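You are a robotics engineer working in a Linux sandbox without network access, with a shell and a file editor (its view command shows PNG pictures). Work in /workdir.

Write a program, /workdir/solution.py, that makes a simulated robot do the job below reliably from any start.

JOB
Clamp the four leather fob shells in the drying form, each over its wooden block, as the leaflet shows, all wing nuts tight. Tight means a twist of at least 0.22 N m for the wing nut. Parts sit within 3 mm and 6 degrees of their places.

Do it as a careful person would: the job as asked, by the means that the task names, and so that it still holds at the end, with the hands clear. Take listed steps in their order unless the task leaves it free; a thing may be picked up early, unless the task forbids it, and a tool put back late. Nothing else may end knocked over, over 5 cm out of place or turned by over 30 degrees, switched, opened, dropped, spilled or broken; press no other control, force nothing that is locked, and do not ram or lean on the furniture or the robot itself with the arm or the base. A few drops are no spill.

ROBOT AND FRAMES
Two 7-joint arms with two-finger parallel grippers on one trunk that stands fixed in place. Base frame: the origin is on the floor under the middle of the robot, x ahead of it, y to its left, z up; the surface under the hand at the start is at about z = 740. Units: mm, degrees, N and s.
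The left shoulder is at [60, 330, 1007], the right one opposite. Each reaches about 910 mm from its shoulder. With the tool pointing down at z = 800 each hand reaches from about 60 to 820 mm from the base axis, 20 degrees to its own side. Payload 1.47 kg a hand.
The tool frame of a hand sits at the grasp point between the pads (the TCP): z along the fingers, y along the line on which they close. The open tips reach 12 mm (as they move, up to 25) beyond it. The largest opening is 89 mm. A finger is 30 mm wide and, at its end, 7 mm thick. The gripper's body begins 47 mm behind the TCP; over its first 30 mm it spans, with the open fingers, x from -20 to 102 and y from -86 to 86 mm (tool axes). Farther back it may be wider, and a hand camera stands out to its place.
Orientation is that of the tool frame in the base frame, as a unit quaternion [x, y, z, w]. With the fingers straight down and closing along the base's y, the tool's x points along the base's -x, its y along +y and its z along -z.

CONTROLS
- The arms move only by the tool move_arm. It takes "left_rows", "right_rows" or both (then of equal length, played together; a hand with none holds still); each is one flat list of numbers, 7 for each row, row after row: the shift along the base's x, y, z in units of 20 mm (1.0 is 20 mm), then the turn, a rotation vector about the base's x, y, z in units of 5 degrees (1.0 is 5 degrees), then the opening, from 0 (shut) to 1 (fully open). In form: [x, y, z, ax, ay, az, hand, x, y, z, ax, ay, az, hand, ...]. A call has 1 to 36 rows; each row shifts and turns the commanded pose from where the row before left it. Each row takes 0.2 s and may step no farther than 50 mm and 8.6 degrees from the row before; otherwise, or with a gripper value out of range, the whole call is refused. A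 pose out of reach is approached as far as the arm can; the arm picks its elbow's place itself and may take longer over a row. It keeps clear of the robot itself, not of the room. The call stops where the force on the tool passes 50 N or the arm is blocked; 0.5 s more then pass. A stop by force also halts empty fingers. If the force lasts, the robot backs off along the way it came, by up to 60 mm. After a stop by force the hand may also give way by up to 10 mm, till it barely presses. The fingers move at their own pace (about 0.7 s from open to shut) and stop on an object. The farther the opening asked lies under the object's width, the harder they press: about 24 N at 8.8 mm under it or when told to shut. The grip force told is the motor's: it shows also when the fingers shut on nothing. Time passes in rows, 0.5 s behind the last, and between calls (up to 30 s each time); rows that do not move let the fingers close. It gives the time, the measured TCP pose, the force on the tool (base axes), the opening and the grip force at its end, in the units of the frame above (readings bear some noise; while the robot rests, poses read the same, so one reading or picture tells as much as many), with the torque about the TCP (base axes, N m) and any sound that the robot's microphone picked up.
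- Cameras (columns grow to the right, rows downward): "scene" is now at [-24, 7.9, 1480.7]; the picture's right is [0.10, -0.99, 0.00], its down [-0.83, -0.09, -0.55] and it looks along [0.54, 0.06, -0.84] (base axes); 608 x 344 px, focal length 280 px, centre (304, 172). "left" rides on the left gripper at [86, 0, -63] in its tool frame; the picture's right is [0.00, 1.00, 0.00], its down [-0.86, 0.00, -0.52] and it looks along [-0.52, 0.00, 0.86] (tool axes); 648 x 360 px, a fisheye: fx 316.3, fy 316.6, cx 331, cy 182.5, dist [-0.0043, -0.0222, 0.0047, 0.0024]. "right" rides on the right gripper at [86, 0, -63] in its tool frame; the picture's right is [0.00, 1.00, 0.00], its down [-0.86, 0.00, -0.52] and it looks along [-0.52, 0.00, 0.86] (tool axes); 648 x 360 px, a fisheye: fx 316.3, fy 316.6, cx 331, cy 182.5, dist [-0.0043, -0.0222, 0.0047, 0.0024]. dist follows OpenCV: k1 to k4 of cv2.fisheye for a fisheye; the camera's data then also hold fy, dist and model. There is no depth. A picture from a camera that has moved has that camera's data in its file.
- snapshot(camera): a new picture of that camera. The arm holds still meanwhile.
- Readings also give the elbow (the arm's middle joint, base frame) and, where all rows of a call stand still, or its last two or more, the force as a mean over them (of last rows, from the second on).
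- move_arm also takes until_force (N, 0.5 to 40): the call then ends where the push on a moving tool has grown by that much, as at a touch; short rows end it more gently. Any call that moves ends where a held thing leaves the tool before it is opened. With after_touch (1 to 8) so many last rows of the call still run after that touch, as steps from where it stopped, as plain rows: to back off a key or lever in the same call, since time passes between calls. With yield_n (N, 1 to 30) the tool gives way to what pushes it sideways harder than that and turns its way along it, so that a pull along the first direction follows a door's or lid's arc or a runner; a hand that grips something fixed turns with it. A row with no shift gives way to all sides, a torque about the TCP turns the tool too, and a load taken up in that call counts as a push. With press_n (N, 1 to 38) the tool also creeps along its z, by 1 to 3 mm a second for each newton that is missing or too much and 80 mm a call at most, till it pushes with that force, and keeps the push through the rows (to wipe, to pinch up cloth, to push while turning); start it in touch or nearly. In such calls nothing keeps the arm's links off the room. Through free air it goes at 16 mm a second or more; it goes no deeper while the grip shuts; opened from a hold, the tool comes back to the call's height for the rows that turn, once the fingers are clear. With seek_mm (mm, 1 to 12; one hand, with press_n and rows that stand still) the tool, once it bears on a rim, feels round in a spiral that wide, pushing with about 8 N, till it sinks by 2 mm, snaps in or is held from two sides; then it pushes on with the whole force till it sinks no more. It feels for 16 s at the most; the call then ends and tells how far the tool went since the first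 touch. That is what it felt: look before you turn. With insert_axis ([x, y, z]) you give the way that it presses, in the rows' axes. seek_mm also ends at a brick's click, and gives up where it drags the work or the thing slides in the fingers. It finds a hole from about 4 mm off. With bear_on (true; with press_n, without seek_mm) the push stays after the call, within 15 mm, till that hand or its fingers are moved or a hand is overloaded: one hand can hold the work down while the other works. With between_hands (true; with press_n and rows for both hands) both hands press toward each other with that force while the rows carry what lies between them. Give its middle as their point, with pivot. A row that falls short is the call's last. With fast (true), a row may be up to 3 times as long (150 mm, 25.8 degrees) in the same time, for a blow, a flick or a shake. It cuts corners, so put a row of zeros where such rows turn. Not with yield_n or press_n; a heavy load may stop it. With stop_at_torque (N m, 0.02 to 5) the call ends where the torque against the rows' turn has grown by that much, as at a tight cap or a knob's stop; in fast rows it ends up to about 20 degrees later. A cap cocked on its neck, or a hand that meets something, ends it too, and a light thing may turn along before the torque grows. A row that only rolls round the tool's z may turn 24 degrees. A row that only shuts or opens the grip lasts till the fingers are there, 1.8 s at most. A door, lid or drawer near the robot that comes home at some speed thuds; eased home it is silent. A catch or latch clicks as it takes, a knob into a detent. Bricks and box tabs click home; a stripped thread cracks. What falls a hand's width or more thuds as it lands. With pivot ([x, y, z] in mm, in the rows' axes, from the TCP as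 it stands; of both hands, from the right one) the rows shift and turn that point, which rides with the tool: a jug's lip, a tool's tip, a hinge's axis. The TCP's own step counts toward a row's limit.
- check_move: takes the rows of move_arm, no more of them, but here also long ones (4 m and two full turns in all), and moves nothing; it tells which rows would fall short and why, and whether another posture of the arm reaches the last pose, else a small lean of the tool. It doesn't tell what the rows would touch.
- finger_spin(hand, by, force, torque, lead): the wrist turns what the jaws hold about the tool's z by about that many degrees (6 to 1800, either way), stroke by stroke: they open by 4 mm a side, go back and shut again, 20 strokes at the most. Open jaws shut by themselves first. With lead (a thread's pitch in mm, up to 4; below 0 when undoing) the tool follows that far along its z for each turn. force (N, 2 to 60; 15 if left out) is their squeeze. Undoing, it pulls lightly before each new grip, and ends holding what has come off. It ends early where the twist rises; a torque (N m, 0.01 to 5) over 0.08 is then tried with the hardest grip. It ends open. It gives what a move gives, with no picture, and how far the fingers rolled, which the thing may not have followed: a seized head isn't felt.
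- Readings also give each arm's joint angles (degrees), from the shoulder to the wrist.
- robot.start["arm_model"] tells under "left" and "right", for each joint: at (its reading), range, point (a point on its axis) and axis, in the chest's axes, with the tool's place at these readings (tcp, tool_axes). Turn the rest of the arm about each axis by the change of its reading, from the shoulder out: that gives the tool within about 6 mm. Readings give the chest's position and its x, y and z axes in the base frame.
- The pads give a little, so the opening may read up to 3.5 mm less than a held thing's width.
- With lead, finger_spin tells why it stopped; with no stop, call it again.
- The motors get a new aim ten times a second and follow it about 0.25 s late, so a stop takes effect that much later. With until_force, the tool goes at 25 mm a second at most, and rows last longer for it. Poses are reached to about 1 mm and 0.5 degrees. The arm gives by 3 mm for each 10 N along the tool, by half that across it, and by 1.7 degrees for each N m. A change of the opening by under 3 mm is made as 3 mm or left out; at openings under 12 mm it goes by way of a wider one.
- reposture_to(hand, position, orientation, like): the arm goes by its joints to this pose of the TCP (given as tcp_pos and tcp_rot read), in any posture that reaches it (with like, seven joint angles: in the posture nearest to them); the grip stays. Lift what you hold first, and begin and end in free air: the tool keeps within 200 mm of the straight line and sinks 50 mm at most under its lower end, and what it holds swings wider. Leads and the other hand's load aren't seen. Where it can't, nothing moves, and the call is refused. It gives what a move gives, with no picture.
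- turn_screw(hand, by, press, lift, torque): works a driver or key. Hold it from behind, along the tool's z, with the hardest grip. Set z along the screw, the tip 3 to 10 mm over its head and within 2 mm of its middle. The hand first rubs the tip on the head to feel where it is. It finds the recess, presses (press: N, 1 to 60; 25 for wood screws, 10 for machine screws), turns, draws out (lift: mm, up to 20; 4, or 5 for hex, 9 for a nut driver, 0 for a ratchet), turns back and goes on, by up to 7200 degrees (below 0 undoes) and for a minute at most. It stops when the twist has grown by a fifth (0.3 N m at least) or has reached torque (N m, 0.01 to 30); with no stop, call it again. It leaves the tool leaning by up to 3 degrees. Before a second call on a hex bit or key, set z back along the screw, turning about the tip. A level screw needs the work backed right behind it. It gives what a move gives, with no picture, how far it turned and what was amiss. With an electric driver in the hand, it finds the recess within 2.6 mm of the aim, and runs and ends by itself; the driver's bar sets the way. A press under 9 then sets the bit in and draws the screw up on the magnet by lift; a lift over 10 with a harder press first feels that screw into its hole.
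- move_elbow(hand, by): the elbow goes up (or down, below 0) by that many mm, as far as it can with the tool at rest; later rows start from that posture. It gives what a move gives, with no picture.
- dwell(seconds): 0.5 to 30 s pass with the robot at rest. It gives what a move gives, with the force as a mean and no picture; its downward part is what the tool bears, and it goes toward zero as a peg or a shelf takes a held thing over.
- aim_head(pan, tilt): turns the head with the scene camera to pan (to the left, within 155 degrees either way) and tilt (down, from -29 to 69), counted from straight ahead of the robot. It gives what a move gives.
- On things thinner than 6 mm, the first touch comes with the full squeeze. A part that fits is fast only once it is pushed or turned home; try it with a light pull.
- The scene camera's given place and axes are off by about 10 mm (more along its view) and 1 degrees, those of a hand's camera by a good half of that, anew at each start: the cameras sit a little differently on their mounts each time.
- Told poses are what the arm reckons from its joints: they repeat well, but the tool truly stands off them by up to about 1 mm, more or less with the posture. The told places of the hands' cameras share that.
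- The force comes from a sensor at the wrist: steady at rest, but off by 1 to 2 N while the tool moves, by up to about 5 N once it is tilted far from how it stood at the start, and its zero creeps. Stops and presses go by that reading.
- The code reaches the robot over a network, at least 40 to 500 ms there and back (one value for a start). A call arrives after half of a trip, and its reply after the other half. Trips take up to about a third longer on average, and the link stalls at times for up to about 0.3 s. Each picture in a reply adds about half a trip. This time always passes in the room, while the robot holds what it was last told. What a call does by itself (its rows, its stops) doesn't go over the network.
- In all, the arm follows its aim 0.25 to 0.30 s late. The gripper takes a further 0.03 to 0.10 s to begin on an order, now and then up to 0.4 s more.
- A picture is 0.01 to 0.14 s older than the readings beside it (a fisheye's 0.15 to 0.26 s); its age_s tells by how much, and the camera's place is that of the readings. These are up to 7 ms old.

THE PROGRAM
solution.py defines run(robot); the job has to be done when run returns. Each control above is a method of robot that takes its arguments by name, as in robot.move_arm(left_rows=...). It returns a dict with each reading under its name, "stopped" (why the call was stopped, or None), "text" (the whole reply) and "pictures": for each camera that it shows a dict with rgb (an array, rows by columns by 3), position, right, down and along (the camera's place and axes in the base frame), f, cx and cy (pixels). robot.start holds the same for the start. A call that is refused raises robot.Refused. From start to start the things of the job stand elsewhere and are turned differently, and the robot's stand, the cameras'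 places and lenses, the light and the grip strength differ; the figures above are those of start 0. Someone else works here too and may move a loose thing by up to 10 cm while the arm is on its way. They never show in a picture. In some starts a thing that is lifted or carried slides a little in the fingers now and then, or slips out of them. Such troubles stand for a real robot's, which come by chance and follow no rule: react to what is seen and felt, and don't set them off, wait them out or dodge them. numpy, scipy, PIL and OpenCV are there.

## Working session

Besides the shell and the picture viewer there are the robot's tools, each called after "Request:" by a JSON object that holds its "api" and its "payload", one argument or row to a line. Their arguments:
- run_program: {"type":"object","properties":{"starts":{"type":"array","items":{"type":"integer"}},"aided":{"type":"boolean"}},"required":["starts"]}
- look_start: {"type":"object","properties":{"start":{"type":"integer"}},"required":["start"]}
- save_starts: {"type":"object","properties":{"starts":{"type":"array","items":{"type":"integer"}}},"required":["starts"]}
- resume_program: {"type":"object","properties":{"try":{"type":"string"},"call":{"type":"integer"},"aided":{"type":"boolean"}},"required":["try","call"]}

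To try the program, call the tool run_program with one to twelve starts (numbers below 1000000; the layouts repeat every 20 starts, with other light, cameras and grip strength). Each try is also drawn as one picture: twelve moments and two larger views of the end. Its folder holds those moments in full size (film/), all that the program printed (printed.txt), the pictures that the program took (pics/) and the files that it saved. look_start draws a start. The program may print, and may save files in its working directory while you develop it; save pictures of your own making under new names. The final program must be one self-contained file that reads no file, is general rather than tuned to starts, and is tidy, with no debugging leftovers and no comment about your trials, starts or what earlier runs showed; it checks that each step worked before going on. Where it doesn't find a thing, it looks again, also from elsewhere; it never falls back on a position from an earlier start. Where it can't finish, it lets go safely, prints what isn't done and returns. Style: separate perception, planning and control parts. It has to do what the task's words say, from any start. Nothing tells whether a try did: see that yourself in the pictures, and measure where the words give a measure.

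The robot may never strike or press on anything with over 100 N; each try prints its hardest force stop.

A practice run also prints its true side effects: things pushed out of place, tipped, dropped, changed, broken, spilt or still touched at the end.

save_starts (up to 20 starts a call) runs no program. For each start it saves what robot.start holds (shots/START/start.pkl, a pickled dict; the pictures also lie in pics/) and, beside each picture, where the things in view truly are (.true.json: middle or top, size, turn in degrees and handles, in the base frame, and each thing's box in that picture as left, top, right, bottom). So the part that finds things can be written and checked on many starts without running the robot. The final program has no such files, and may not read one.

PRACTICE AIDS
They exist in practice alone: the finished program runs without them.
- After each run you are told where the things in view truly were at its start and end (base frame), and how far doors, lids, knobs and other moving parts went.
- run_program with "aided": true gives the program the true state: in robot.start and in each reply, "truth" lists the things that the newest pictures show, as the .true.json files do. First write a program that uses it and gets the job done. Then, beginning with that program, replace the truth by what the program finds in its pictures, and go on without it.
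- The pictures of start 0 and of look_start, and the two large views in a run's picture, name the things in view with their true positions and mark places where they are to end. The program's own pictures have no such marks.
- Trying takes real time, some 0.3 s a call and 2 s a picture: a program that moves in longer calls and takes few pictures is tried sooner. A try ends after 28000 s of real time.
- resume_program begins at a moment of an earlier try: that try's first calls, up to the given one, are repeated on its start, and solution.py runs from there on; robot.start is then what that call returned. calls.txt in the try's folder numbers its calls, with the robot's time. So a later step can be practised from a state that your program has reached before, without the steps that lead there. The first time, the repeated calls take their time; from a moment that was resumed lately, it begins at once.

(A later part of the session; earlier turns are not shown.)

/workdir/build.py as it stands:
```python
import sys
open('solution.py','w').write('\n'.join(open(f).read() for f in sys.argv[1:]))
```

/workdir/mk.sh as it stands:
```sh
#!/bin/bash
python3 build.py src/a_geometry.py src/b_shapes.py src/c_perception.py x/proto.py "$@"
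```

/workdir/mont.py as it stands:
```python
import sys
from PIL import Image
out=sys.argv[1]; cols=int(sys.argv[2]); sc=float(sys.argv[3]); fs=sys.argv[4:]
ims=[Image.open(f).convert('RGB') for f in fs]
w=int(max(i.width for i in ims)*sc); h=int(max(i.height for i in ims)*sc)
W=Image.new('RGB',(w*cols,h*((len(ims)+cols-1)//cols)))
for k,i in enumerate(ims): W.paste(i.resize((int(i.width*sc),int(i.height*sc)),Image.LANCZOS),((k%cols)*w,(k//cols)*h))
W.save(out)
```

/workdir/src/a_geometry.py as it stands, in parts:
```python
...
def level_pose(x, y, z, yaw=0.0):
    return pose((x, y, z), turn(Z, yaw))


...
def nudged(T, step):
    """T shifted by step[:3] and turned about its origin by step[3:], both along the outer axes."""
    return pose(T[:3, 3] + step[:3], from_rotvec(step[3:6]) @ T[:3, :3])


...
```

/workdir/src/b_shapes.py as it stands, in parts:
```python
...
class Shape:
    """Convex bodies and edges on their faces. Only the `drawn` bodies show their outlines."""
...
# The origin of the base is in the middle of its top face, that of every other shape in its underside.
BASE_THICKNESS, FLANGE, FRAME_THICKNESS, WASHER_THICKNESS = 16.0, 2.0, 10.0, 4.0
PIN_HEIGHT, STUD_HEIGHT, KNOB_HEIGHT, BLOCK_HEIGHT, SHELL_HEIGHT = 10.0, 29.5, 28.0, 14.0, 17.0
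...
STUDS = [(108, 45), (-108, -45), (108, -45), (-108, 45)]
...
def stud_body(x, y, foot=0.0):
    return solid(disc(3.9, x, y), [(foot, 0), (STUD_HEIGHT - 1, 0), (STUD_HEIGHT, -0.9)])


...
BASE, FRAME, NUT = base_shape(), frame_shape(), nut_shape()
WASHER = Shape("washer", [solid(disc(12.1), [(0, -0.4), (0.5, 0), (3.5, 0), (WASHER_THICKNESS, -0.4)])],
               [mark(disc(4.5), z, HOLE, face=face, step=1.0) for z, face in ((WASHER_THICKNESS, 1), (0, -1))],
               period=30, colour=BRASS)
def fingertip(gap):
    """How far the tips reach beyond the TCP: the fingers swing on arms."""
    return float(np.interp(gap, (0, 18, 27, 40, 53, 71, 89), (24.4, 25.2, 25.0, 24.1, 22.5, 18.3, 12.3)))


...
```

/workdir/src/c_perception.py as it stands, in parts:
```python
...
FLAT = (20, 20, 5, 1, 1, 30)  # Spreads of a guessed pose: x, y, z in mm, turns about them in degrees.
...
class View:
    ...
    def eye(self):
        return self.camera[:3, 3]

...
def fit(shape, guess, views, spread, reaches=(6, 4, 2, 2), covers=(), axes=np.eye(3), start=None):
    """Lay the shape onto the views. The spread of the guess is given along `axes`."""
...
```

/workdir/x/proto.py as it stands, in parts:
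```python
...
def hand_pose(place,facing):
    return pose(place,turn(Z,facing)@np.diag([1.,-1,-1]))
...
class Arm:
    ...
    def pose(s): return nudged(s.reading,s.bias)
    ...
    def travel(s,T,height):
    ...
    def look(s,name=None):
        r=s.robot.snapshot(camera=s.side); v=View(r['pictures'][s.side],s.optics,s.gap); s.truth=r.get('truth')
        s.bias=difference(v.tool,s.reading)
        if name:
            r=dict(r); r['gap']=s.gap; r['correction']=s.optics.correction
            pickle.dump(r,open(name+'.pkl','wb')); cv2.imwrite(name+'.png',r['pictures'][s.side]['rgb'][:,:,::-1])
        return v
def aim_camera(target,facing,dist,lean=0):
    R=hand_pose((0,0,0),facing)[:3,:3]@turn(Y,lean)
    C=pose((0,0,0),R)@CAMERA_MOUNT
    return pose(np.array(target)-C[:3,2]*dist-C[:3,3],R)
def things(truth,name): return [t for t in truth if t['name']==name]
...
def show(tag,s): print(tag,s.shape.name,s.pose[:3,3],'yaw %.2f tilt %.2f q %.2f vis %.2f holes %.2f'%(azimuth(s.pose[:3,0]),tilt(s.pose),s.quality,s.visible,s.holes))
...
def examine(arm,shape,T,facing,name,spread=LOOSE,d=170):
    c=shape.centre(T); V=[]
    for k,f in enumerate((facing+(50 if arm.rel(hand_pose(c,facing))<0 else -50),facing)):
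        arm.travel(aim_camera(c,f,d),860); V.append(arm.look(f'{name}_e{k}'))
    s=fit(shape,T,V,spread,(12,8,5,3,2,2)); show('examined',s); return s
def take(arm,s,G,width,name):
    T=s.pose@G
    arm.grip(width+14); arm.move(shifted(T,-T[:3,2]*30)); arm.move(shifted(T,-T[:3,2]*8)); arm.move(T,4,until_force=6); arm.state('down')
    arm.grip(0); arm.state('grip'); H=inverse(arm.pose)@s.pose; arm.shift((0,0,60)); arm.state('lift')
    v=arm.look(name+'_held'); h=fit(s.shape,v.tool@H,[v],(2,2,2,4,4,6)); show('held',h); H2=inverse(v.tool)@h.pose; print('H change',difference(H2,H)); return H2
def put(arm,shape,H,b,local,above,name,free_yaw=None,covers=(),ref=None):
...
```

Request:
{"api": "run_program", "payload": {
  "starts": [0],
  "aided": true
}}

```text
start 0: the program ran to its end; ended at 282 s after 202 calls; force stops 0; side effects: none; picture: runs/006_start0/film.png
truly, at the start (base frame, mm): drying form base middle [544.0, -43.0, 762.0], turned -95.0 degrees; oval form block middle [400.0, 147.0, 751.0], turned 6.0 degrees; square form block middle [275.0, 201.0, 752.0], turned 122.0 degrees; square form block middle [466.0, 210.0, 753.0], turned -88.0 degrees; oval form block middle [531.0, 177.0, 753.0], turned -36.0 degrees; oval leather shell middle [466.0, 325.0, 755.0], turned 90.0 degrees; square leather shell middle [722.0, 248.0, 749.0], turned 117.0 degrees; square leather shell middle [393.0, 325.0, 755.0], turned -90.0 degrees; oval leather shell middle [325.0, 430.0, 749.0], turned -92.0 degrees; clamp frame middle [330.0, -26.0, 759.0], turned -97.0 degrees; brass washer middle [334.0, -290.0, 756.0], turned 90.0 degrees; brass washer middle [398.0, -290.0, 756.0], turned 90.0 degrees; brass washer middle [462.0, -290.0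, 756.0], turned 90.0 degrees; brass washer middle [526.0, -290.0, 756.0], turned 90.0 degrees; wing nut middle [415.0, -462.0, 748.0], turned 164.0 degrees; wing nut middle [398.0, -360.0, 757.0], turned 82.0 degrees
truly, at the end (base frame, mm): drying form base middle [544.0, -43.0, 762.0], turned -95.0 degrees; oval form block middle [581.0, -1.0, 763.0], turned 85.0 degrees; oval leather shell middle [507.0, -85.0, 765.0], turned -95.0 degrees; square leather shell middle [574.0, -91.0, 765.0], turned 85.0 degrees; square leather shell middle [514.0, 5.0, 765.0], turned -95.0 degrees; oval leather shell middle [319.0, 418.0, 749.0], turned 84.0 degrees; clamp frame middle [545.0, -43.0, 778.0], turned -95.0 degrees; brass washer middle [334.0, -290.0, 756.0], turned 90.0 degrees; brass washer middle [398.0, -290.0, 756.0], turned 90.0 degrees; brass washer middle [462.0, -290.0, 756.0], turned 90.0 degrees; brass washer middle [526.0, -290.0, 756.0], turned 90.0 degrees; wing nut middle [415.0, -462.0, 748.0], turned 164.0 degrees; wing nut middle [398.0, -360.0, 757.0], turned 82.0 degrees; wing nut middle [462.0, -360.0, 757.0], turned 94.0 degrees; wing nut middle [578.0, -281.0, 748.0], turned 147.0 degrees; drying form leaflet middle [792.0, -46.0, 873.0], turned -98.0 degrees
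]
[280.6] left open p [544.84 -41.25 803.41] face -93.9 gap 30.7 grip 0.0 F [-0.3  0.4  0.2] T [-0.08 -0.04  0.  ] q7 -28.5 None 
after [ 1.72  0.1   2.01  0.12 -0.05 -0.15] 0.8959702247404412
[{'name': 'drying form base', 'centre': [544.0, -43.0, 762.0], 'size': [260.0, 150.0, 45.0], 'yaw': -95.0, 'tilt': 0, 'foot_top_z': [740.0, 785.0]}, {'name': 'oval form block', 'centre': [506.0, -85.0, 763.0], 'size': [56.0, 34.0, 14.0], 'yaw': -95.0, 'tilt': 0, 'foot_top_z': [756.0, 770.0]}, {'name': 'square form block', 'centre': [574.0, -91.0, 763.0], 'size': [52.0, 33.0, 14.0], 'yaw': 85.0, 'tilt': 0, 'foot_top_z': [756.0, 770.0]}, {'name': 'square form block', 'centre': [513.0, 5.0, 763.0], 'size': [52.0, 33.0, 14.0], 'yaw': -95.0, 'tilt': 0, 'foot_top_z': [756.0, 770.0]}, {'name': 'oval form block', 'centre': [581.0, -1.0, 763.0], 'size': [56.0, 34.0, 14.0], 'yaw': 85.0, 'tilt': 0, 'foot_top_z': [756.0, 770.0]}, {'name': 'oval leather shell', 'centre': [507.0, -85.0, 765.0], 'size': [81.0, 59.0, 17.0], 'yaw': -95.0, 'tilt': 0, 'foot_top_z': [756.0, 773.0]}, {'name': 'square leather shell', 'centre': [574.0, -91.0, 765.0], 'size': [77.0, 58.0, 17.0], 'yaw': 85.0, 'tilt': 0, 'foot_top_z': [756.0, 773.0]}, {'name': 'square leather shell', 'centre': [514.0, 5.0, 765.0], 'size': [77.0, 58.0, 17.0], 'yaw': -95.0, 'tilt': 0, 'foot_top_z': [756.0, 773.0]}, {'name': 'oval leather shell', 'centre': [319.0, 418.0, 749.0], 'size': [81.0, 59.0, 17.0], 'yaw': 84.0, 'tilt': 180, 'foot_top_z': [740.0, 757.0]}, {'name': 'clamp frame', 'centre': [545.0, -43.0, 778.0], 'size': [250.0, 135.0, 38.0], 'yaw': -95.0, 'tilt': 0, 'foot_top_z': [759.0, 797.0]}, {'name': 'brass washer', 'centre': [334.0, -290.0, 756.0], 'size': [24.0, 24.0, 4.0], 'yaw': 90.0, 'tilt': 0, 'foot_top_z': [754.0, 758.0]}, {'name':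 'brass washer', 'centre': [398.0, -290.0, 756.0], 'size': [24.0, 24.0, 4.0], 'yaw': 90.0, 'tilt': 0, 'foot_top_z': [754.0, 758.0]}, {'name': 'brass washer', 'centre': [462.0, -290.0, 756.0], 'size': [24.0, 24.0, 4.0], 'yaw': 90.0, 'tilt': 0, 'foot_top_z': [754.0, 758.0]}, {'name': 'brass washer', 'centre': [526.0, -290.0, 756.0], 'size': [24.0, 24.0, 4.0], 'yaw': 90.0, 'tilt': 0, 'foot_top_z': [754.0, 758.0]}, {'name': 'wing nut', 'centre': [415.0, -462.0, 748.0], 'size': [38.0, 17.0, 22.0], 'yaw': 164.0, 'tilt': 90, 'foot_top_z': [740.0, 757.0]}, {'name': 'wing nut', 'centre': [398.0, -360.0, 757.0], 'size': [38.0, 17.0, 22.0], 'yaw': 82.0, 'tilt': 0, 'foot_top_z': [746.0, 768.0]}]
```

```bash
cd /workdir; grep -v "^\[{" runs/006_start0/printed.txt | cut -c1-150 | grep -v " cal \| lift \| open "
```

```text
calib [329.3  -25.02 739.54] -96.9362876088503 0.9723009123817704 [-1.572654667102218, 3.0562837077429816, 1.580766249138441, -0.36817049721480205, 0.
base base [543.33 -42.17 754.5 ] yaw -94.16 tilt 0.00 q 0.94 vis 0.98 holes 1.00
===== 0 oval block
rel 0
examined oval block [398.97 149.15 745.11] yaw 6.46 tilt 13.79 q 0.95 vis 1.00 holes 0.98
[40.4] left down p [391.15 142.34 772.41] face 6.5 gap 48.9 grip 0.2 F [ 0.2 -0.1  0. ] T [0.   0.02 0.  ] q7 60.4 None 
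[41.6] left grip p [391.15 142.24 772.51] face 6.5 gap 33.5 grip 22.9 F [-0.1  0.2  0.2] T [-0.02 -0.03 -0.01] q7 60.4 None 
held oval block [398.44 149.26 804.01] yaw 5.55 tilt 14.35 q 0.94 vis 0.77 holes 0.90
H change [-0.86 -0.56  1.24  0.52 -0.2   1.05]
[48.1] left over p [507.1  -76.33 799.21] face -93.1 gap 33.5 grip 23.6 F [ 0.1  0.  -0.4] T [0.01 0.02 0.  ] q7 -35.9 None 
held oval block [505.9  -83.67 770.07] yaw -92.68 tilt 4.67 q 0.64 vis 0.76 holes 0.61
base base [543.51 -41.05 755.45] yaw -94.14 tilt 0.00 q 0.81 vis 0.53 holes 1.00
err [ 1.23 -0.44 14.61 -2.64  3.85  1.55]
held oval block [505.68 -82.75 769.25] yaw -95.00 tilt 0.40 q 0.62 vis 0.77 holes 0.58
base base [543.59 -41.29 755.28] yaw -94.14 tilt 0.01 q 0.81 vis 0.49 holes 1.00
err [ 0.09 -0.82 13.98 -0.1   0.38 -0.86]
[52.7] left touch p [507.34 -72.95 794.55] face -93.8 gap 33.5 grip 23.7 F [0.4 0.  0.4] T [-0.02  0.03  0.  ] q7 -36.8 stopped in row 4 (left hand): 
at [ 0.33  0.68 10.46 -0.1  -0.11 -0.3 ]
seen at [ 0.28  0.   11.33  3.32 -1.31 -5.14]
after [ 2.04 -0.4   2.13  3.05 -3.39 -0.54] 0.43407946143218606
===== 1 square block
rel 3
examined square block [276.55 201.05 747.08] yaw 122.72 tilt 12.45 q 0.86 vis 1.00 holes 0.96
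[69.3] left down p [270.34 201.46 774.51] face -57.2 gap 46.8 grip 0.0 F [ 0.4  0.1 -0.2] T [0.   0.02 0.  ] q7 33.5 None 
[70.6] left grip p [270.44 201.46 774.61] face -57.2 gap 32.5 grip 24.0 F [ 0.1 -0.2  0.1] T [0.05 0.   0.01] q7 33.5 None 
held square block [275.69 201.94 805.36] yaw 123.45 tilt 12.09 q 0.96 vis 0.67 holes 0.97
H change [-1.55 -0.22  1.61 -0.06 -0.57 -0.58]
[76.6] left over p [574.38 -89.8  800.3 ] face -94.5 gap 32.5 grip 24.2 F [ 0.   0.  -0.5] T [ 0.   -0.01  0.  ] q7 -69.9 None 
held square block [574.2  -88.7  770.42] yaw 86.10 tilt 0.33 q 0.97 vis 0.67 holes 0.99
base base [542.8  -42.14 755.34] yaw -94.23 tilt 0.01 q 0.82 vis 0.38 holes 1.00
err [-0.88  0.74 15.09 -0.32 -0.08  0.33]
held square block [573.33 -89.75 768.8 ] yaw 85.59 tilt 0.48 q 0.96 vis 0.67 holes 0.98
base base [542.84 -42.1  755.31] yaw -94.25 tilt 0.01 q 0.80 vis 0.37 holes 1.00
err [ 0.26 -0.06 13.5  -0.48  0.   -0.16]
[81.8] left touch p [573.65 -90.7  785.95] face -94.9 gap 32.5 grip 24.0 F [0.1 0.2 0.4] T [ 0.    0.   -0.01] q7 -70.2 stopped in row 6 (left hand): 
at [-0.02  0.7   0.7   0.25  0.11 -0.07]
seen at [ 0.17  0.49  0.7   0.41  0.02 -0.18]
after [ 0.15  0.35  0.29 -0.15  0.18 -0.15] 0.9823913579385282
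===== 2 oval block
rel 0
examined oval block [528.91 178.08 745.43] yaw -35.42 tilt 0.62 q 0.90 vis 1.00 holes 0.95
[97.5] left down p [522.92 182.89 773.6 ] face -35.6 gap 48.4 grip 0.1 F [0.4 0.3 0. ] T [-0.04  0.05  0.  ] q7 -43.5 None 
[99.3] left grip p [523.02 182.79 773.7 ] face -35.6 gap 33.5 grip 23.9 F [0.3 0.1 0. ] T [-0.01  0.02 -0.01] q7 -43.5 None 
held oval block [529.14 178.64 805.18] yaw -36.49 tilt 0.46 q 0.97 vis 0.76 holes 0.93
H change [-0.06  0.01  0.67  0.72 -0.01  1.02]
[105.8] left over p [580.43  -8.06 800.22] face 86.4 gap 33.5 grip 23.5 F [ 0.3 -0.1 -0.3] T [0.01 0.02 0.  ] q7 90.7 None 
held oval block [580.46  -0.65 771.06] yaw 85.56 tilt 0.58 q 0.94 vis 0.76 holes 0.90
base base [542.42 -43.98 755.1 ] yaw -94.27 tilt 0.01 q 0.86 vis 0.35 holes 1.00
err [-2.04  0.71 15.96 -0.46  0.35 -0.17]
held oval block [579.63  -2.41 768.76] yaw 85.99 tilt 0.26 q 0.95 vis 0.76 holes 0.91
base base [542.48 -43.74 755.09] yaw -94.24 tilt 0.01 q 0.84 vis 0.34 holes 1.00
err [ 0.03 -0.01 13.67  0.21 -0.17  0.23]
[111.0] left touch p [579.22  -9.93 784.49] face 86.2 gap 33.5 grip 23.7 F [0.5 0.7 0.7] T [-0.05  0.01  0.  ] q7 90.7 stopped in row 6 (left hand): t
at [-0.25  0.5   0.53 -0.3   0.3  -0.25]
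seen at [-0.39  0.42  1.39  0.3   0.47 -0.13]
after [-0.78  0.19  1.57  0.03  0.34 -0.41] 0.975440177355746
===== 3 square block
rel 0
examined square block [465.79 211.58 745.66] yaw -87.57 tilt 0.76 q 0.89 vis 1.00 holes 0.94
[126.6] left down p [466.45 211.88 773.23] face -87.8 gap 46.8 grip 0.1 F [0.  0.2 0. ] T [-0.04 -0.03  0.  ] q7 -94.9 None 
[127.8] left grip p [466.45 211.78 773.33] face -87.8 gap 32.5 grip 23.3 F [ 0.1  0.4 -0.3] T [-0.06 -0.01  0.  ] q7 -94.9 None 
held square block [466.24 210.75 804.47] yaw -87.36 tilt 1.15 q 0.95 vis 0.67 holes 0.97
H change [ 0.31 -0.27  2.1  -0.12 -0.52 -0.15]
[132.0] left over p [512.28   3.69 800.24] face -94.4 gap 32.5 grip 23.9 F [ 0.2  0.  -0.3] T [-0.02  0.    0.01] q7 -82.8 None 
held square block [511.55   2.77 771.  ] yaw -94.16 tilt 0.09 q 0.97 vis 0.67 holes 0.98
base base [543.71 -41.46 755.11] yaw -94.24 tilt 0.01 q 0.91 vis 0.22 holes 1.00
err [ 3.27 -1.34 15.89  0.09 -0.02  0.09]
held square block [513.46   6.41 767.94] yaw -94.18 tilt 0.04 q 0.97 vis 0.67 holes 0.98
base base [543.9  -41.45 755.01] yaw -94.22 tilt 0.00 q 0.92 vis 0.22 holes 1.00
err [-0.49  0.11 12.93 -0.02  0.03  0.04]
[137.1] left touch p [512.98   6.25 785.75] face -94.5 gap 32.5 grip 24.1 F [-0.3  0.5  0.4] T [-0.07 -0.04  0.  ] q7 -83.8 stopped in row 6 (left han
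at [ 0.65 -0.32  1.03  0.14  0.04  0.04]
seen at [ 1.17 -0.52  1.45  0.09 -0.34 -0.06]
after [ 0.83 -0.23  1.36  0.39 -0.43  0.21] 0.9738896505453019
===== 4 oval shell
rel 0
examined oval shell [465.5  323.41 746.62] yaw 89.41 tilt 2.81 q 0.79 vis 1.00 holes 1.00
[153.0] left down p [464.48 314.88 774.13] face 89.4 gap 54.3 grip 0.1 F [-0.1  0.2  0. ] T [-0.03 -0.03  0.  ] q7 46.8 None 
[154.7] left grip p [464.68 315.08 775.33] face 89.5 gap 40.3 grip 23.9 F [-1.   0.   3.8] T [-0.05  0.04  0.01] q7 46.8 None 
held oval shell [466.13 322.92 805.05] yaw 89.61 tilt 1.25 q 0.90 vis 0.69 holes 1.00
H change [-0.11  0.17 -0.25  2.99 -0.98 -0.17]
[163.0] left over p [508.78 -73.74 803.5 ] face -94.2 gap 40.0 grip 23.7 F [-0.4  0.4  0. ] T [-0.06 -0.07 -0.01] q7 -75.1 None 
held oval shell [505.06 -80.58 775.  ] yaw -97.55 tilt 2.04 q 0.90 vis 0.69 holes 1.00
base base [542.95 -41.44 754.64] yaw -94.25 tilt 0.00 q 0.98 vis 0.16 holes 1.00
err [-2.16 -0.88 20.36 -0.75  1.89 -3.3 ]
held oval shell [506.34 -82.82 772.4 ] yaw -94.94 tilt 1.02 q 0.91 vis 0.67 holes 1.00
base base [543.29 -41.16 754.76] yaw -94.27 tilt 0.00 q 0.98 vis 0.16 holes 1.00
err [ 0.29  0.25 17.64 -0.78  0.65 -0.66]
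[168.4] left touch p [507.93 -74.96 785.32] face -90.3 gap 40.0 grip 24.1 F [-0.2  0.5  0.7] T [-0.04 -0.05  0.  ] q7 -73.9 stopped in row 7 (left han
at [ 0.24 -0.02  2.36  0.12  0.32  0.1 ]
seen at [ 0.71  0.01  1.97 -0.21  0.93 -0.  ]
after [ 0.61  0.04  1.09  0.03  0.36 -0.66] 0.9858346754653492
===== 5 square shell
rel 3
examined square shell [721.48 247.99 740.01] yaw 117.00 tilt 0.72 q 0.89 vis 1.00 holes 1.00
[185.2] left down p [721.07 247.05 767.77] face -63.4 gap 53.3 grip 0.2 F [-1.   0.7  0.8] T [-0.11 -0.14 -0.01] q7 -75.9 None 
[186.9] left grip p [721.27 246.55 768.17] face -63.4 gap 38.7 grip 24.2 F [-0.1  0.   1.2] T [-0.1  -0.03  0.  ] q7 -75.8 None 
held square shell [721.2  248.14 799.97] yaw 117.36 tilt 0.80 q 0.96 vis 0.67 holes 1.00
H change [ 0.    0.83 -0.52 -0.05 -0.01 -0.42]
[192.1] left over p [574.62 -89.76 803.2 ] face -94.6 gap 38.7 grip 23.1 F [-0.2  0.4 -0.2] T [-0.07 -0.04 -0.01] q7 -73.2 None 
held square shell [574.23 -88.77 775.11] yaw 86.16 tilt 0.18 q 0.94 vis 0.67 holes 1.00
base base [542.54 -42.39 755.05] yaw -94.17 tilt 0.00 q 0.88 vis 0.21 holes 1.00
err [-1.05  0.98 20.06 -0.16 -0.07  0.33]
held square shell [573.53 -89.91 771.64] yaw 85.77 tilt 0.22 q 0.95 vis 0.67 holes 1.00
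base base [542.62 -42.4  755.06] yaw -94.16 tilt 0.00 q 0.92 vis 0.22 holes 1.00
err [ 0.14  0.28 16.58 -0.07  0.21 -0.07]
[197.3] left touch p [572.64 -90.44 785.13] face -95.2 gap 38.7 grip 23.3 F [-0.3  0.   0.8] T [ 0.04 -0.04  0.  ] q7 -74.1 stopped in row 7 (left han
at [ 0.1  -0.67  2.48 -0.14 -0.2  -0.07]
seen at [-0.04 -1.07  1.97 -0.04 -0.47 -0.12]
after [-0.23 -0.84  0.5   0.07  0.27 -0.38] 0.9793238987262892
===== 6 oval shell
rel 1
examined oval shell [324.64 430.68 741.31] yaw -92.74 tilt 1.99 q 0.95 vis 1.00 holes 1.00
[213.2] left down p [324.43 437.9  769.27] face 87.0 gap 54.9 grip 0.0 F [-0.3  0.3  0.1] T [-0.06 -0.06 -0.01] q7 25.6 None 
[215.2] left grip p [324.23 437.1  769.57] face 87.0 gap 40.0 grip 23.8 F [-0.7  0.4 -0.1] T [-0.06 -0.11  0.  ] q7 25.7 None 
held oval shell [323.76 429.54 799.98] yaw -92.16 tilt 1.50 q 0.93 vis 0.60 holes 1.00
H change [-1.33 -0.05  0.6  -0.06 -1.76 -0.65]
[218.5] left over p [357.48 378.89 880.07] face 63.1 gap 0.0 grip 17.7 F [-0.3  0.5  0.3] T [-0.08 -0.04 -0.01] q7 18.2 stopped in row 6 (left hand): 
held oval shell [353.64 372.2  852.05] yaw -117.87 tilt 1.56 q 0.19 vis 0.77 holes 1.00
base base [545.62 -39.67 755.  ] yaw -94.30 tilt 0.00 q 0.79 vis 0.33 holes 1.00
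err [-352.33 -256.32   97.02   -2.1    -0.61  156.42]
held oval shell [585.16   1.1  772.04] yaw 86.27 tilt 1.21 q 0.21 vis 0.77 holes 1.00
base base [543.16 -41.15 754.95] yaw -94.19 tilt 0.00 q 0.96 vis 0.20 holes 1.00
err [-1.2   4.8  17.09  1.04  0.62  0.45]
[227.0] left touch p [578.81  -5.   795.58] face -93.8 gap 0.0 grip 18.4 F [-0.4  0.   0.7] T [ 0.01 -0.07 -0.01] q7 -83.0 stopped in row 4 (left hand
at [-0.88  0.23 12.4   0.19  0.02 -0.05]
seen at [-1.48  0.46 13.09  0.17 -1.33 -0.03]
after [-1.34 -0.1   0.42  0.14 -0.47 -0.24] 0.0432653113131693
===== 7 square shell
rel 0
examined square shell [393.47 326.   746.94] yaw -89.24 tilt 0.82 q 0.91 vis 0.93 holes 1.00
[241.5] left down p [393.54 326.4  774.53] face -89.3 gap 53.3 grip 0.1 F [-0.5  0.2  0.3] T [-0.04 -0.09 -0.01] q7 -58.2 None 
[243.4] left grip p [393.14 326.3  774.83] face -89.1 gap 39.3 grip 23.6 F [-0.5  0.1  0.4] T [-0.03 -0.09 -0.01] q7 -58.0 None 
held square shell [393.56 326.32 805.89] yaw -88.55 tilt 0.83 q 0.96 vis 0.67 holes 1.00
H change [-0.64 -0.08  0.28 -0.83 -1.37 -0.76]
[248.3] left over p [512.3    5.11 803.16] face -94.9 gap 39.3 grip 24.3 F [-0.4  0.1 -0.3] T [-0.03 -0.07 -0.01] q7 -30.8 None 
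held square shell [512.57   5.85 775.31] yaw -94.09 tilt 0.26 q 0.95 vis 0.67 holes 1.00
base base [544.54 -40.46 754.96] yaw -94.18 tilt 0.00 q 0.92 vis 0.19 holes 1.00
err [ 1.14 -1.26 20.34  0.14  0.22  0.08]
held square shell [513.05   7.11 772.26] yaw -94.16 tilt 0.25 q 0.94 vis 0.67 holes 1.00
base base [544.15 -40.84 754.92] yaw -94.18 tilt 0.00 q 0.93 vis 0.19 holes 1.00
err [-0.56 -0.51 17.35  0.14  0.22  0.01]
[253.4] left touch p [513.21   6.92 784.98] face -94.8 gap 38.7 grip 24.0 F [-0.5  0.4  0.6] T [-0.02 -0.06 -0.01] q7 -28.5 stopped in row 7 (left han
at [-0.31  0.13  1.84 -0.03  0.21  0.09]
seen at [0.06 0.31 1.9  0.02 0.   0.08]
after [ 0.13  0.14  0.27  0.04  0.43 -0.05] 0.9845367287491058
===== frame
examined frame [329.63 -24.83 740.01] yaw -96.90 tilt 0.18 q 0.97 vis 0.93 holes 1.00
[267.6] left down p [329.83 -24.59 779.1 ] face -96.9 gap 34.8 grip 0.0 F [-0.4  0.2  0.4] T [-0.06 -0.07 -0.01] q7 -10.0 None 
[268.8] left grip p [329.73 -24.19 779.1 ] face -96.9 gap 21.6 grip 23.7 F [-0.3  0.7  0.3] T [-0.03 -0.1  -0.02] q7 -10.0 None 
held frame [329.89 -25.33 794.29] yaw -97.13 tilt 0.05 q 0.95 vis 0.52 holes 1.00
H change [-0.22 -0.39  5.64  0.06  0.    0.19]
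[272.8] left over p [544.79 -39.94 835.12] face -93.9 gap 22.1 grip 23.8 F [-0.1  0.2 -2.4] T [-0.04 -0.01 -0.01] q7 -30.1 None 
held frame [544.07 -40.43 790.74] yaw -94.02 tilt 0.29 q 0.96 vis 0.52 holes 1.00
base base [544.15 -40.84 754.92] yaw -94.18 tilt 0.00 q 0.00 vis 0.00 holes 1.00
err [-0.41 -0.11 33.83 -0.22  0.19  0.15]
held frame [543.97 -40.91 787.88] yaw -94.05 tilt 0.36 q 0.96 vis 0.52 holes 1.00
base base [544.15 -40.84 754.92] yaw -94.18 tilt 0.00 q 0.00 vis 0.00 holes 1.00
err [ 0.08 -0.18 30.97  0.31 -0.19  0.12]
[279.0] left touch p [544.14 -40.6  802.93] face -93.9 gap 22.1 grip 24.4 F [ 0.   0.1 -2.1] T [-0.02 -0.02 -0.01] q7 -28.5 stopped in row 12 (left ha
at [ 0.47  0.06  1.27 -0.17 -0.37  0.12]
seen at [ 0.63  0.57  1.63 -0.04  0.01 -0.05]
after [ 1.72  0.1   2.01  0.12 -0.05 -0.15] 0.8959702247404412
```

```bash
cd /workdir; D=runs/006_start0; python3 mont.py v/a.png 2 1.0 $D/j0_held.png $D/j0_p0.png $D/j0_p1.png $D/j0_in.png $D/j6_held.png $D/j4_in.png $D/fr_p1.png $D/fr_done.png; grep "stopped in row 6 (left hand): [^t]" $D/printed.txt; grep "218.5" $D/printed.txt; sed -n 150,160p $D/calls.txt
```

```text
[218.5] left over p [357.48 378.89 880.07] face 63.1 gap 0.0 grip 17.7 F [-0.3  0.5  0.3] T [-0.08 -0.04 -0.01] q7 18.2 stopped in row 6 (left hand): the held thing left the tool; the commanded pose is now the measured one 
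150 216.6 s snapshot
151 218.5 s move_arm
152 218.8 s snapshot
153 224.0 s move_arm
154 224.2 s snapshot
155 225.4 s move_arm
156 227.0 s move_arm
157 227.3 s snapshot
158 228.6 s move_arm
159 229.8 s move_arm
160 230.0 s snapshot
```

View /workdir/v/a.png

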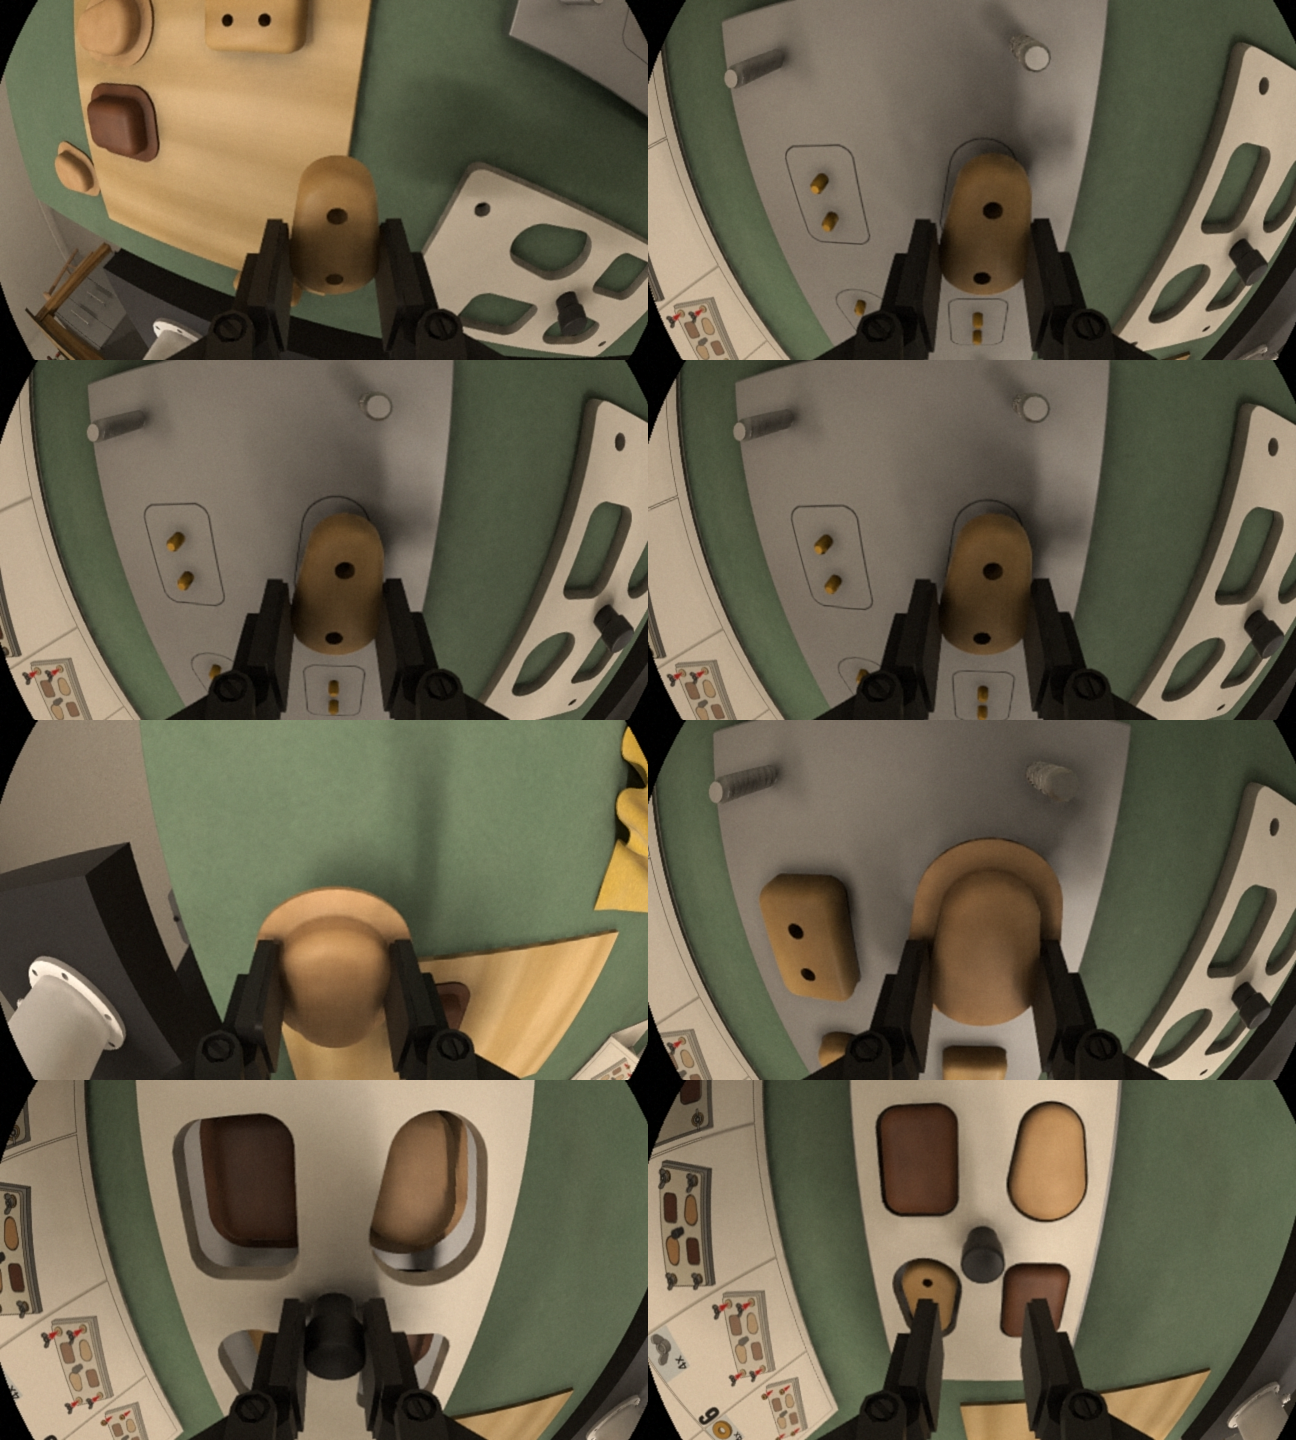

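```bash
cd /workdir; grep calib runs/006_start0/printed.txt; sed -i 's/WASHER_THICKNESS = 16.0, 2.0,/WASHER_THICKNESS = 16.0, 3.0,/' src/b_shapes.py; cat > x/e6.py <<'E'
def run(robot):
    R=Arm(robot,'right'); L=Arm(robot,'left'); L.opening=L.gap/88.8
    R.optics.correction=nudged(np.eye(4),np.array([3.164,1.108,-0.724,0.076,0.084,-0.554]))
    L.travel(hand_pose((330,420,1020),-100),1020)
    R.travel(aim_camera((544,-43,769),140,240,10),930); v=R.look('top'); f=fit(FRAME,level_pose(544,-42,759,-94.2),[v],(5,5,2,.01,.01,5)); show('frame',f); f=f.pose
    STUDDED=Shape('studs',[stud_body(x,y,13)-(0,0,3) for x,y in STUDS])
    s=fit(STUDDED,f,[v],(2,2,1,.01,.01,1),(3,2,2)); show('studs',s)
    for n,(x,k) in enumerate(((334,2),(398,0))):
        print('=== washer',n)
        s=examine(R,WASHER,level_pose(x,-290,754),110,f'w{n}',(20,20,4,3,3,.01))
        s.pose=level_pose(*s.pose[:3,3],110)
        H=take(R,s,hand_pose((0,0,-1.5+fingertip(24)),0),24,f'w{n}')
        f=put(R,WASHER,H,f,level_pose(*STUDS[k],10),19,f'w{n}',110,ref=FRAME)
    print(things(R.truth,'brass washer'))
    for n,(x,yaw,k) in enumerate(((398,82,2),(462,94,0))):
        print('=== nut',n)
        s=examine(R,NUT,level_pose(x,-360,746,yaw),yaw-90,f'n{n}',FLAT)
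        H=take(R,s,hand_pose((0,0,10+fingertip(38)),-90),38,f'n{n}')
        f=put(R,NUT,H,f,level_pose(*STUDS[k],21),8,f'n{n}',140,ref=FRAME)
        print(things(R.truth,'wing nut'))
E
./mk.sh x/e6.py; python3 -c "import solution"
```

```text
calib [329.3  -25.02 739.54] -96.9362876088503 0.9723009123817704 [-1.572654667102218, 3.0562837077429816, 1.580766249138441, -0.36817049721480205, 0.18900423523330528, -0.14317772433817447]
```

Request:
{"api": "resume_program", "payload": {
  "try": "006_start0",
  "call": 202,
  "aided": true
}}

```text
start 0: the program ran to its end; ended at 398 s after 87 calls; force stops 0; side effects: none; picture: runs/007_start0/film.png
truly, at the start (base frame, mm): drying form base middle [544.0, -43.0, 762.0], turned -95.0 degrees; oval form block middle [400.0, 147.0, 751.0], turned 6.0 degrees; square form block middle [275.0, 201.0, 752.0], turned 122.0 degrees; square form block middle [466.0, 210.0, 753.0], turned -88.0 degrees; oval form block middle [531.0, 177.0, 753.0], turned -36.0 degrees; oval leather shell middle [466.0, 325.0, 755.0], turned 90.0 degrees; square leather shell middle [722.0, 248.0, 749.0], turned 117.0 degrees; square leather shell middle [393.0, 325.0, 755.0], turned -90.0 degrees; oval leather shell middle [325.0, 430.0, 749.0], turned -92.0 degrees; clamp frame middle [330.0, -26.0, 759.0], turned -97.0 degrees; brass washer middle [334.0, -290.0, 756.0], turned 90.0 degrees; brass washer middle [398.0, -290.0, 756.0], turned 90.0 degrees; brass washer middle [462.0, -290.0, 756.0], turned 90.0 degrees; brass washer middle [526.0, -290.0, 756.0], turned 90.0 degrees; wing nut middle [415.0, -462.0, 748.0], turned 164.0 degrees; wing nut middle [398.0, -360.0, 757.0], turned 82.0 degrees
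truly, at the end (base frame, mm): drying form base middle [544.0, -43.0, 762.0], turned -95.0 degrees; oval form block middle [581.0, -1.0, 763.0], turned 85.0 degrees; oval leather shell middle [507.0, -85.0, 765.0], turned -95.0 degrees; square leather shell middle [574.0, -91.0, 765.0], turned 85.0 degrees; square leather shell middle [514.0, 5.0, 765.0], turned -95.0 degrees; oval leather shell middle [319.0, 418.0, 749.0], turned 84.0 degrees; clamp frame middle [545.0, -43.0, 778.0], turned -95.0 degrees; brass washer middle [490.0, -147.0, 771.0], turned 107.0 degrees; brass washer middle [580.0, -154.0, 771.0], turned 89.0 degrees; brass washer middle [462.0, -290.0, 756.0], turned 90.0 degrees; brass washer middle [526.0, -290.0, 756.0], turned 90.0 degrees; wing nut middle [415.0, -462.0, 748.0], turned 164.0 degrees; wing nut middle [497.0, -145.0, 791.0], turned -116.0 degrees; wing nut middle [580.0, -154.0, 791.0], turned -128.0 degrees; wing nut middle [578.0, -281.0, 748.0], turned 147.0 degrees; drying form leaflet middle [792.0, -46.0, 873.0], turned -98.0 degrees
9.87] face 140.2 gap 46.8 grip 0.2 F [-0.2 -0.6  0.4] T [ 0.07 -0.03  0.  ] q7 -123.1 None 
after [ 0.97  2.64  0.99  4.18  3.62 -1.92] 0.399180328691999
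[{'name': 'wing nut', 'centre': [415.0, -462.0, 748.0], 'size': [38.0, 17.0, 22.0], 'yaw': 164.0, 'tilt': 90, 'foot_top_z': [740.0, 757.0]}, {'name': 'wing nut', 'centre': [497.0, -145.0, 791.0], 'size': [38.0, 17.0, 22.0], 'yaw': -116.0, 'tilt': 38, 'foot_top_z': [770.0, 811.0]}]
=== nut 1
examined wing nut [ 461.5  -359.24  747.38] yaw 94.66 tilt 0.44 q 0.86 vis 1.00 holes 0.94
[381.8] right down p [ 462.09 -358.66  781.57] face 4.7 gap 52.0 grip 0.0 F [ 0.1 -0.8  0.2] T [0.11 0.   0.01] q7 -16.6 None 
[383.7] right grip p [ 462.09 -358.46  781.37] face 4.7 gap 38.0 grip 23.9 F [-0.1 -0.9  0.1] T [ 0.14 -0.02  0.01] q7 -16.6 None 
[385.1] right lift p [ 461.29 -358.96  841.17] face 4.7 gap 38.0 grip 23.8 F [-0.5 -0.8 -0.3] T [ 0.11 -0.06  0.01] q7 -9.2 None 
held wing nut [ 460.54 -359.03  807.15] yaw 93.99 tilt 0.48 q 0.89 vis 0.80 holes 0.72
H change [-1.1  -0.7   0.88  0.27  0.43  0.68]
[390.4] right over p [ 578.84 -151.9   825.81] face 140.2 gap 38.0 grip 23.9 F [-0.2 -0.8 -0.2] T [ 0.11 -0.02  0.01] q7 -125.4 None 
held wing nut [ 579.22 -151.96  789.91] yaw -130.66 tilt 1.29 q 0.81 vis 0.80 holes 0.70
base frame [542.6  -42.47 758.9 ] yaw -93.98 tilt 0.01 q 0.84 vis 0.45 holes 1.00
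err [ -1.31  -0.87  10.01  -1.06   0.78 -36.67]
held wing nut [ 579.52 -152.32  788.94] yaw -130.11 tilt 0.46 q 0.84 vis 0.80 holes 0.71
base frame [542.6  -42.17 758.99] yaw -94.00 tilt 0.01 q 0.84 vis 0.44 holes 1.00
err [ -0.69  -0.48   8.95  -0.3    0.36 -36.11]
[394.7] right touch p [ 578.79 -152.25  820.24] face 139.7 gap 38.0 grip 24.0 F [-0.2 -0.7  0.2] T [ 0.09 -0.03  0.  ] q7 -123.3 stopped in row 3 (right hand): the force on the tool changed by as much as was asked; the commanded pose now lies on the row's line, as far along as the tool got 
at [  0.36   0.42   5.77  -0.05  -0.09 -36.58]
seen at [  0.44   0.6    5.3   -1.72   0.25 -36.93]
[396.2] right open p [ 579.13 -152.45  820.17] face 139.7 gap 46.8 grip 0.1 F [-0.2 -0.8  0.2] T [ 0.1  -0.04  0.  ] q7 -123.3 None 
after [ 0.2  -1.33  1.9   2.46 -1.88  3.82] 0.6621329875786072
[{'name': 'wing nut', 'centre': [415.0, -462.0, 748.0], 'size': [38.0, 17.0, 22.0], 'yaw': 164.0, 'tilt': 90, 'foot_top_z': [740.0, 757.0]}, {'name': 'wing nut', 'centre': [497.0, -145.0, 791.0], 'size': [38.0, 17.0, 22.0], 'yaw': -116.0, 'tilt': 38, 'foot_top_z': [770.0, 811.0]}]
```

```bash
cd /workdir; D=runs/007_start0; cat $D/printed.txt | cut -c1-140 | grep -v " cal \| lift \| open " | head -64; python3 mont.py v/a.png 2 1.0 $D/top.png $D/w0_e1.png $D/w0_p1.png $D/w0_done.png $D/n0_p1.png $D/n0_in.png $D/n0_done.png $D/n1_done.png
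```

```text
frame frame [543.78 -41.91 758.87] yaw -94.11 tilt 0.00 q 0.94 vis 1.00 holes 1.00
studs studs [543.74 -42.26 758.08] yaw -93.75 tilt 0.00 q 0.65 vis 1.00 holes 1.00
=== washer 0
examined washer [ 333.18 -288.84  754.64] yaw 0.00 tilt 0.36 q 0.86 vis 1.00 holes 0.90
[303.4] right down p [ 333.54 -288.22  777.43] face 110.2 gap 38.5 grip 0.1 F [ 0.  -0.7 -0.1] T [ 0.11 -0.01 -0.01] q7 -93.0 None 
[304.6] right grip p [ 333.74 -288.22  777.63] face 110.2 gap 23.7 grip 24.2 F [ 0.1 -0.7  0.1] T [ 0.11 -0.01  0.  ] q7 -93.0 None 
held washer [ 333.35 -287.96  815.69] yaw 111.82 tilt 1.40 q 0.77 vis 0.72 holes 0.51
H change [ 0.5   1.08 -0.78 -0.14  1.35 -1.67]
[308.8] right over p [ 491.38 -146.29  812.5 ] face 110.2 gap 23.1 grip 23.4 F [-0.2 -0.7  0. ] T [ 0.09 -0.02  0.01] q7 -88.8 None 
held washer [ 491.13 -146.8   790.74] yaw 111.56 tilt 0.50 q 0.88 vis 0.73 holes 0.75
base frame [542.84 -41.67 759.14] yaw -94.14 tilt 0.00 q 0.87 vis 0.48 holes 1.00
err [   0.59    1.01   21.6     0.42   -0.55 -154.3 ]
held washer [ 490.16 -146.2   787.99] yaw 111.72 tilt 0.39 q 0.86 vis 0.73 holes 0.73
base frame [542.72 -41.97 758.98] yaw -94.10 tilt 0.00 q 0.88 vis 0.47 holes 1.00
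err [  -0.28    0.02   19.01    0.54    0.04 -154.18]
[313.0] right touch p [ 489.68 -146.87  808.65] face 110.1 gap 23.1 grip 23.9 F [-0.3 -0.4  0.5] T [ 0.08 -0.01  0.  ] q7 -89.2 stopped in r
at [   0.5     0.07   17.4    -0.24    0.14 -154.08]
seen at [  -0.2     0.08   17.29   -1.45    0.34 -154.18]
after [ 1.09 -0.69 -1.52  0.19  0.61  0.  ] 0.5922956108358545
=== washer 1
examined washer [ 397.26 -288.67  754.62] yaw -0.00 tilt 1.78 q 0.80 vis 1.00 holes 0.88
[326.8] right down p [ 396.75 -288.73  778.34] face 109.9 gap 38.5 grip 0.0 F [-0.2 -0.4  0.2] T [ 0.06 -0.02  0.01] q7 -101.9 None 
[328.2] right grip p [ 396.85 -288.83  778.54] face 109.9 gap 23.7 grip 23.5 F [-0.1 -0.6  0.2] T [ 0.08 -0.01  0.01] q7 -101.9 None 
held washer [ 397.04 -287.85  816.56] yaw 108.05 tilt 2.51 q 0.77 vis 0.74 holes 0.52
H change [ 0.43 -0.16 -1.08 -0.09  2.55  1.96]
[332.6] right over p [ 579.6  -152.26  813.3 ] face 110.0 gap 23.7 grip 24.1 F [-0.1 -0.7  0. ] T [ 0.1  -0.03  0.  ] q7 -96.4 None 
held washer [ 579.99 -152.87  790.31] yaw 108.27 tilt 0.95 q 0.88 vis 0.74 holes 0.78
base frame [542.64 -42.54 759.45] yaw -93.97 tilt 0.00 q 0.84 vis 0.37 holes 1.00
err [  -0.52   -0.11   20.86    1.33   -0.02 -157.76]
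held washer [ 580.34 -153.52  788.13] yaw 108.23 tilt 0.38 q 0.85 vis 0.74 holes 0.71
base frame [542.96 -42.62 759.3 ] yaw -94.00 tilt 0.01 q 0.86 vis 0.37 holes 1.00
err [   0.03    0.03   18.83   -0.09   -0.52 -157.77]
[337.1] right touch p [ 579.89 -153.22  809.47] face 110.1 gap 23.7 grip 23.7 F [-0.3 -0.4  0.2] T [0.08 0.01 0.  ] q7 -97.5 stopped in row 
at [  -0.03    0.     17.13    0.02   -0.63 -157.77]
seen at [   0.21   -0.23   16.63   -6.24   -2.83 -157.64]
after [ 0.83  2.31 -0.14 -3.22  1.41 -0.08] 0.36658646658503186
[{'name': 'brass washer', 'centre': [490.0, -147.0, 771.0], 'size': [24.0, 24.0, 4.0], 'yaw': 107.0, 'tilt': 0, 'foot_top_z': [769.0, 773.0]
=== nut 0
examined wing nut [ 396.53 -358.91  745.78] yaw 82.64 tilt 0.37 q 0.83 vis 1.00 holes 0.96
[351.3] right down p [ 396.84 -358.19  780.77] face -7.3 gap 52.5 grip 0.2 F [-0.1 -0.6  0.5] T [ 0.07 -0.01  0.  ] q7 2.8 None 
[353.5] right grip p [ 396.74 -359.29  781.07] face -7.3 gap 38.0 grip 24.1 F [-0.1 -0.5  0.4] T [ 0.05 -0.02  0.  ] q7 2.6 None 
held wing nut [ 396.83 -358.37  805.98] yaw 82.18 tilt 0.72 q 0.92 vis 0.79 holes 0.81
H change [-0.1   0.35 -0.65  0.21 -0.05  0.41]
[360.3] right over p [ 491.39 -147.39  826.42] face 139.5 gap 38.0 grip 24.1 F [-0.2 -0.6  0.2] T [ 0.08 -0.04  0.01] q7 -122.4 None 
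held wing nut [ 490.39 -147.09  791.36] yaw -130.98 tilt 0.23 q 0.81 vis 0.79 holes 0.69
base frame [541.89 -41.29 758.45] yaw -94.01 tilt 0.01 q 0.92 vis 0.65 holes 1.00
err [  1.15   1.03  11.9   -0.18   0.15 -36.97]
held wing nut [ 489.38 -146.08  787.56] yaw -130.93 tilt 0.44 q 0.85 vis 0.80 holes 0.72
base frame [542.98 -41.43 758.83] yaw -94.06 tilt 0.01 q 0.92 vis 0.65 holes 1.00
err [  0.18  -1.07   7.71  -0.36  -0.25 -36.87]
[364.7] right touch p [ 490.7  -145.99  819.72] face 140.4 gap 38.0 grip 23.9 F [-0.9 -0.8  0.8] T [ 0.07 -0.01  0.  ] q7 -123.1 stopped in 
at [ -0.37   0.39   5.61  -0.25  -0.13 -36.51]
seen at [ -0.12   0.17   5.55  -0.16  -0.22 -36.42]
after [ 0.97  2.64  0.99  4.18  3.62 -1.92] 0.399180328691999
[{'name': 'wing nut', 'centre': [415.0, -462.0, 748.0], 'size': [38.0, 17.0, 22.0], 'yaw': 164.0, 'tilt': 90, 'foot_top_z': [740.0, 757.0]},
=== nut 1
examined wing nut [ 461.5  -359.24  747.38] yaw 94.66 tilt 0.44 q 0.86 vis 1.00 holes 0.94
[381.8] right down p [ 462.09 -358.66  781.57] face 4.7 gap 52.0 grip 0.0 F [ 0.1 -0.8  0.2] T [0.11 0.   0.01] q7 -16.6 None 
[383.7] right grip p [ 462.09 -358.46  781.37] face 4.7 gap 38.0 grip 23.9 F [-0.1 -0.9  0.1] T [ 0.14 -0.02  0.01] q7 -16.6 None 
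held wing nut [ 460.54 -359.03  807.15] yaw 93.99 tilt 0.48 q 0.89 vis 0.80 holes 0.72
H change [-1.1  -0.7   0.88  0.27  0.43  0.68]
[390.4] right over p [ 578.84 -151.9   825.81] face 140.2 gap 38.0 grip 23.9 F [-0.2 -0.8 -0.2] T [ 0.11 -0.02  0.01] q7 -125.4 None 
held wing nut [ 579.22 -151.96  789.91] yaw -130.66 tilt 1.29 q 0.81 vis 0.80 holes 0.70
base frame [542.6  -42.47 758.9 ] yaw -93.98 tilt 0.01 q 0.84 vis 0.45 holes 1.00
```

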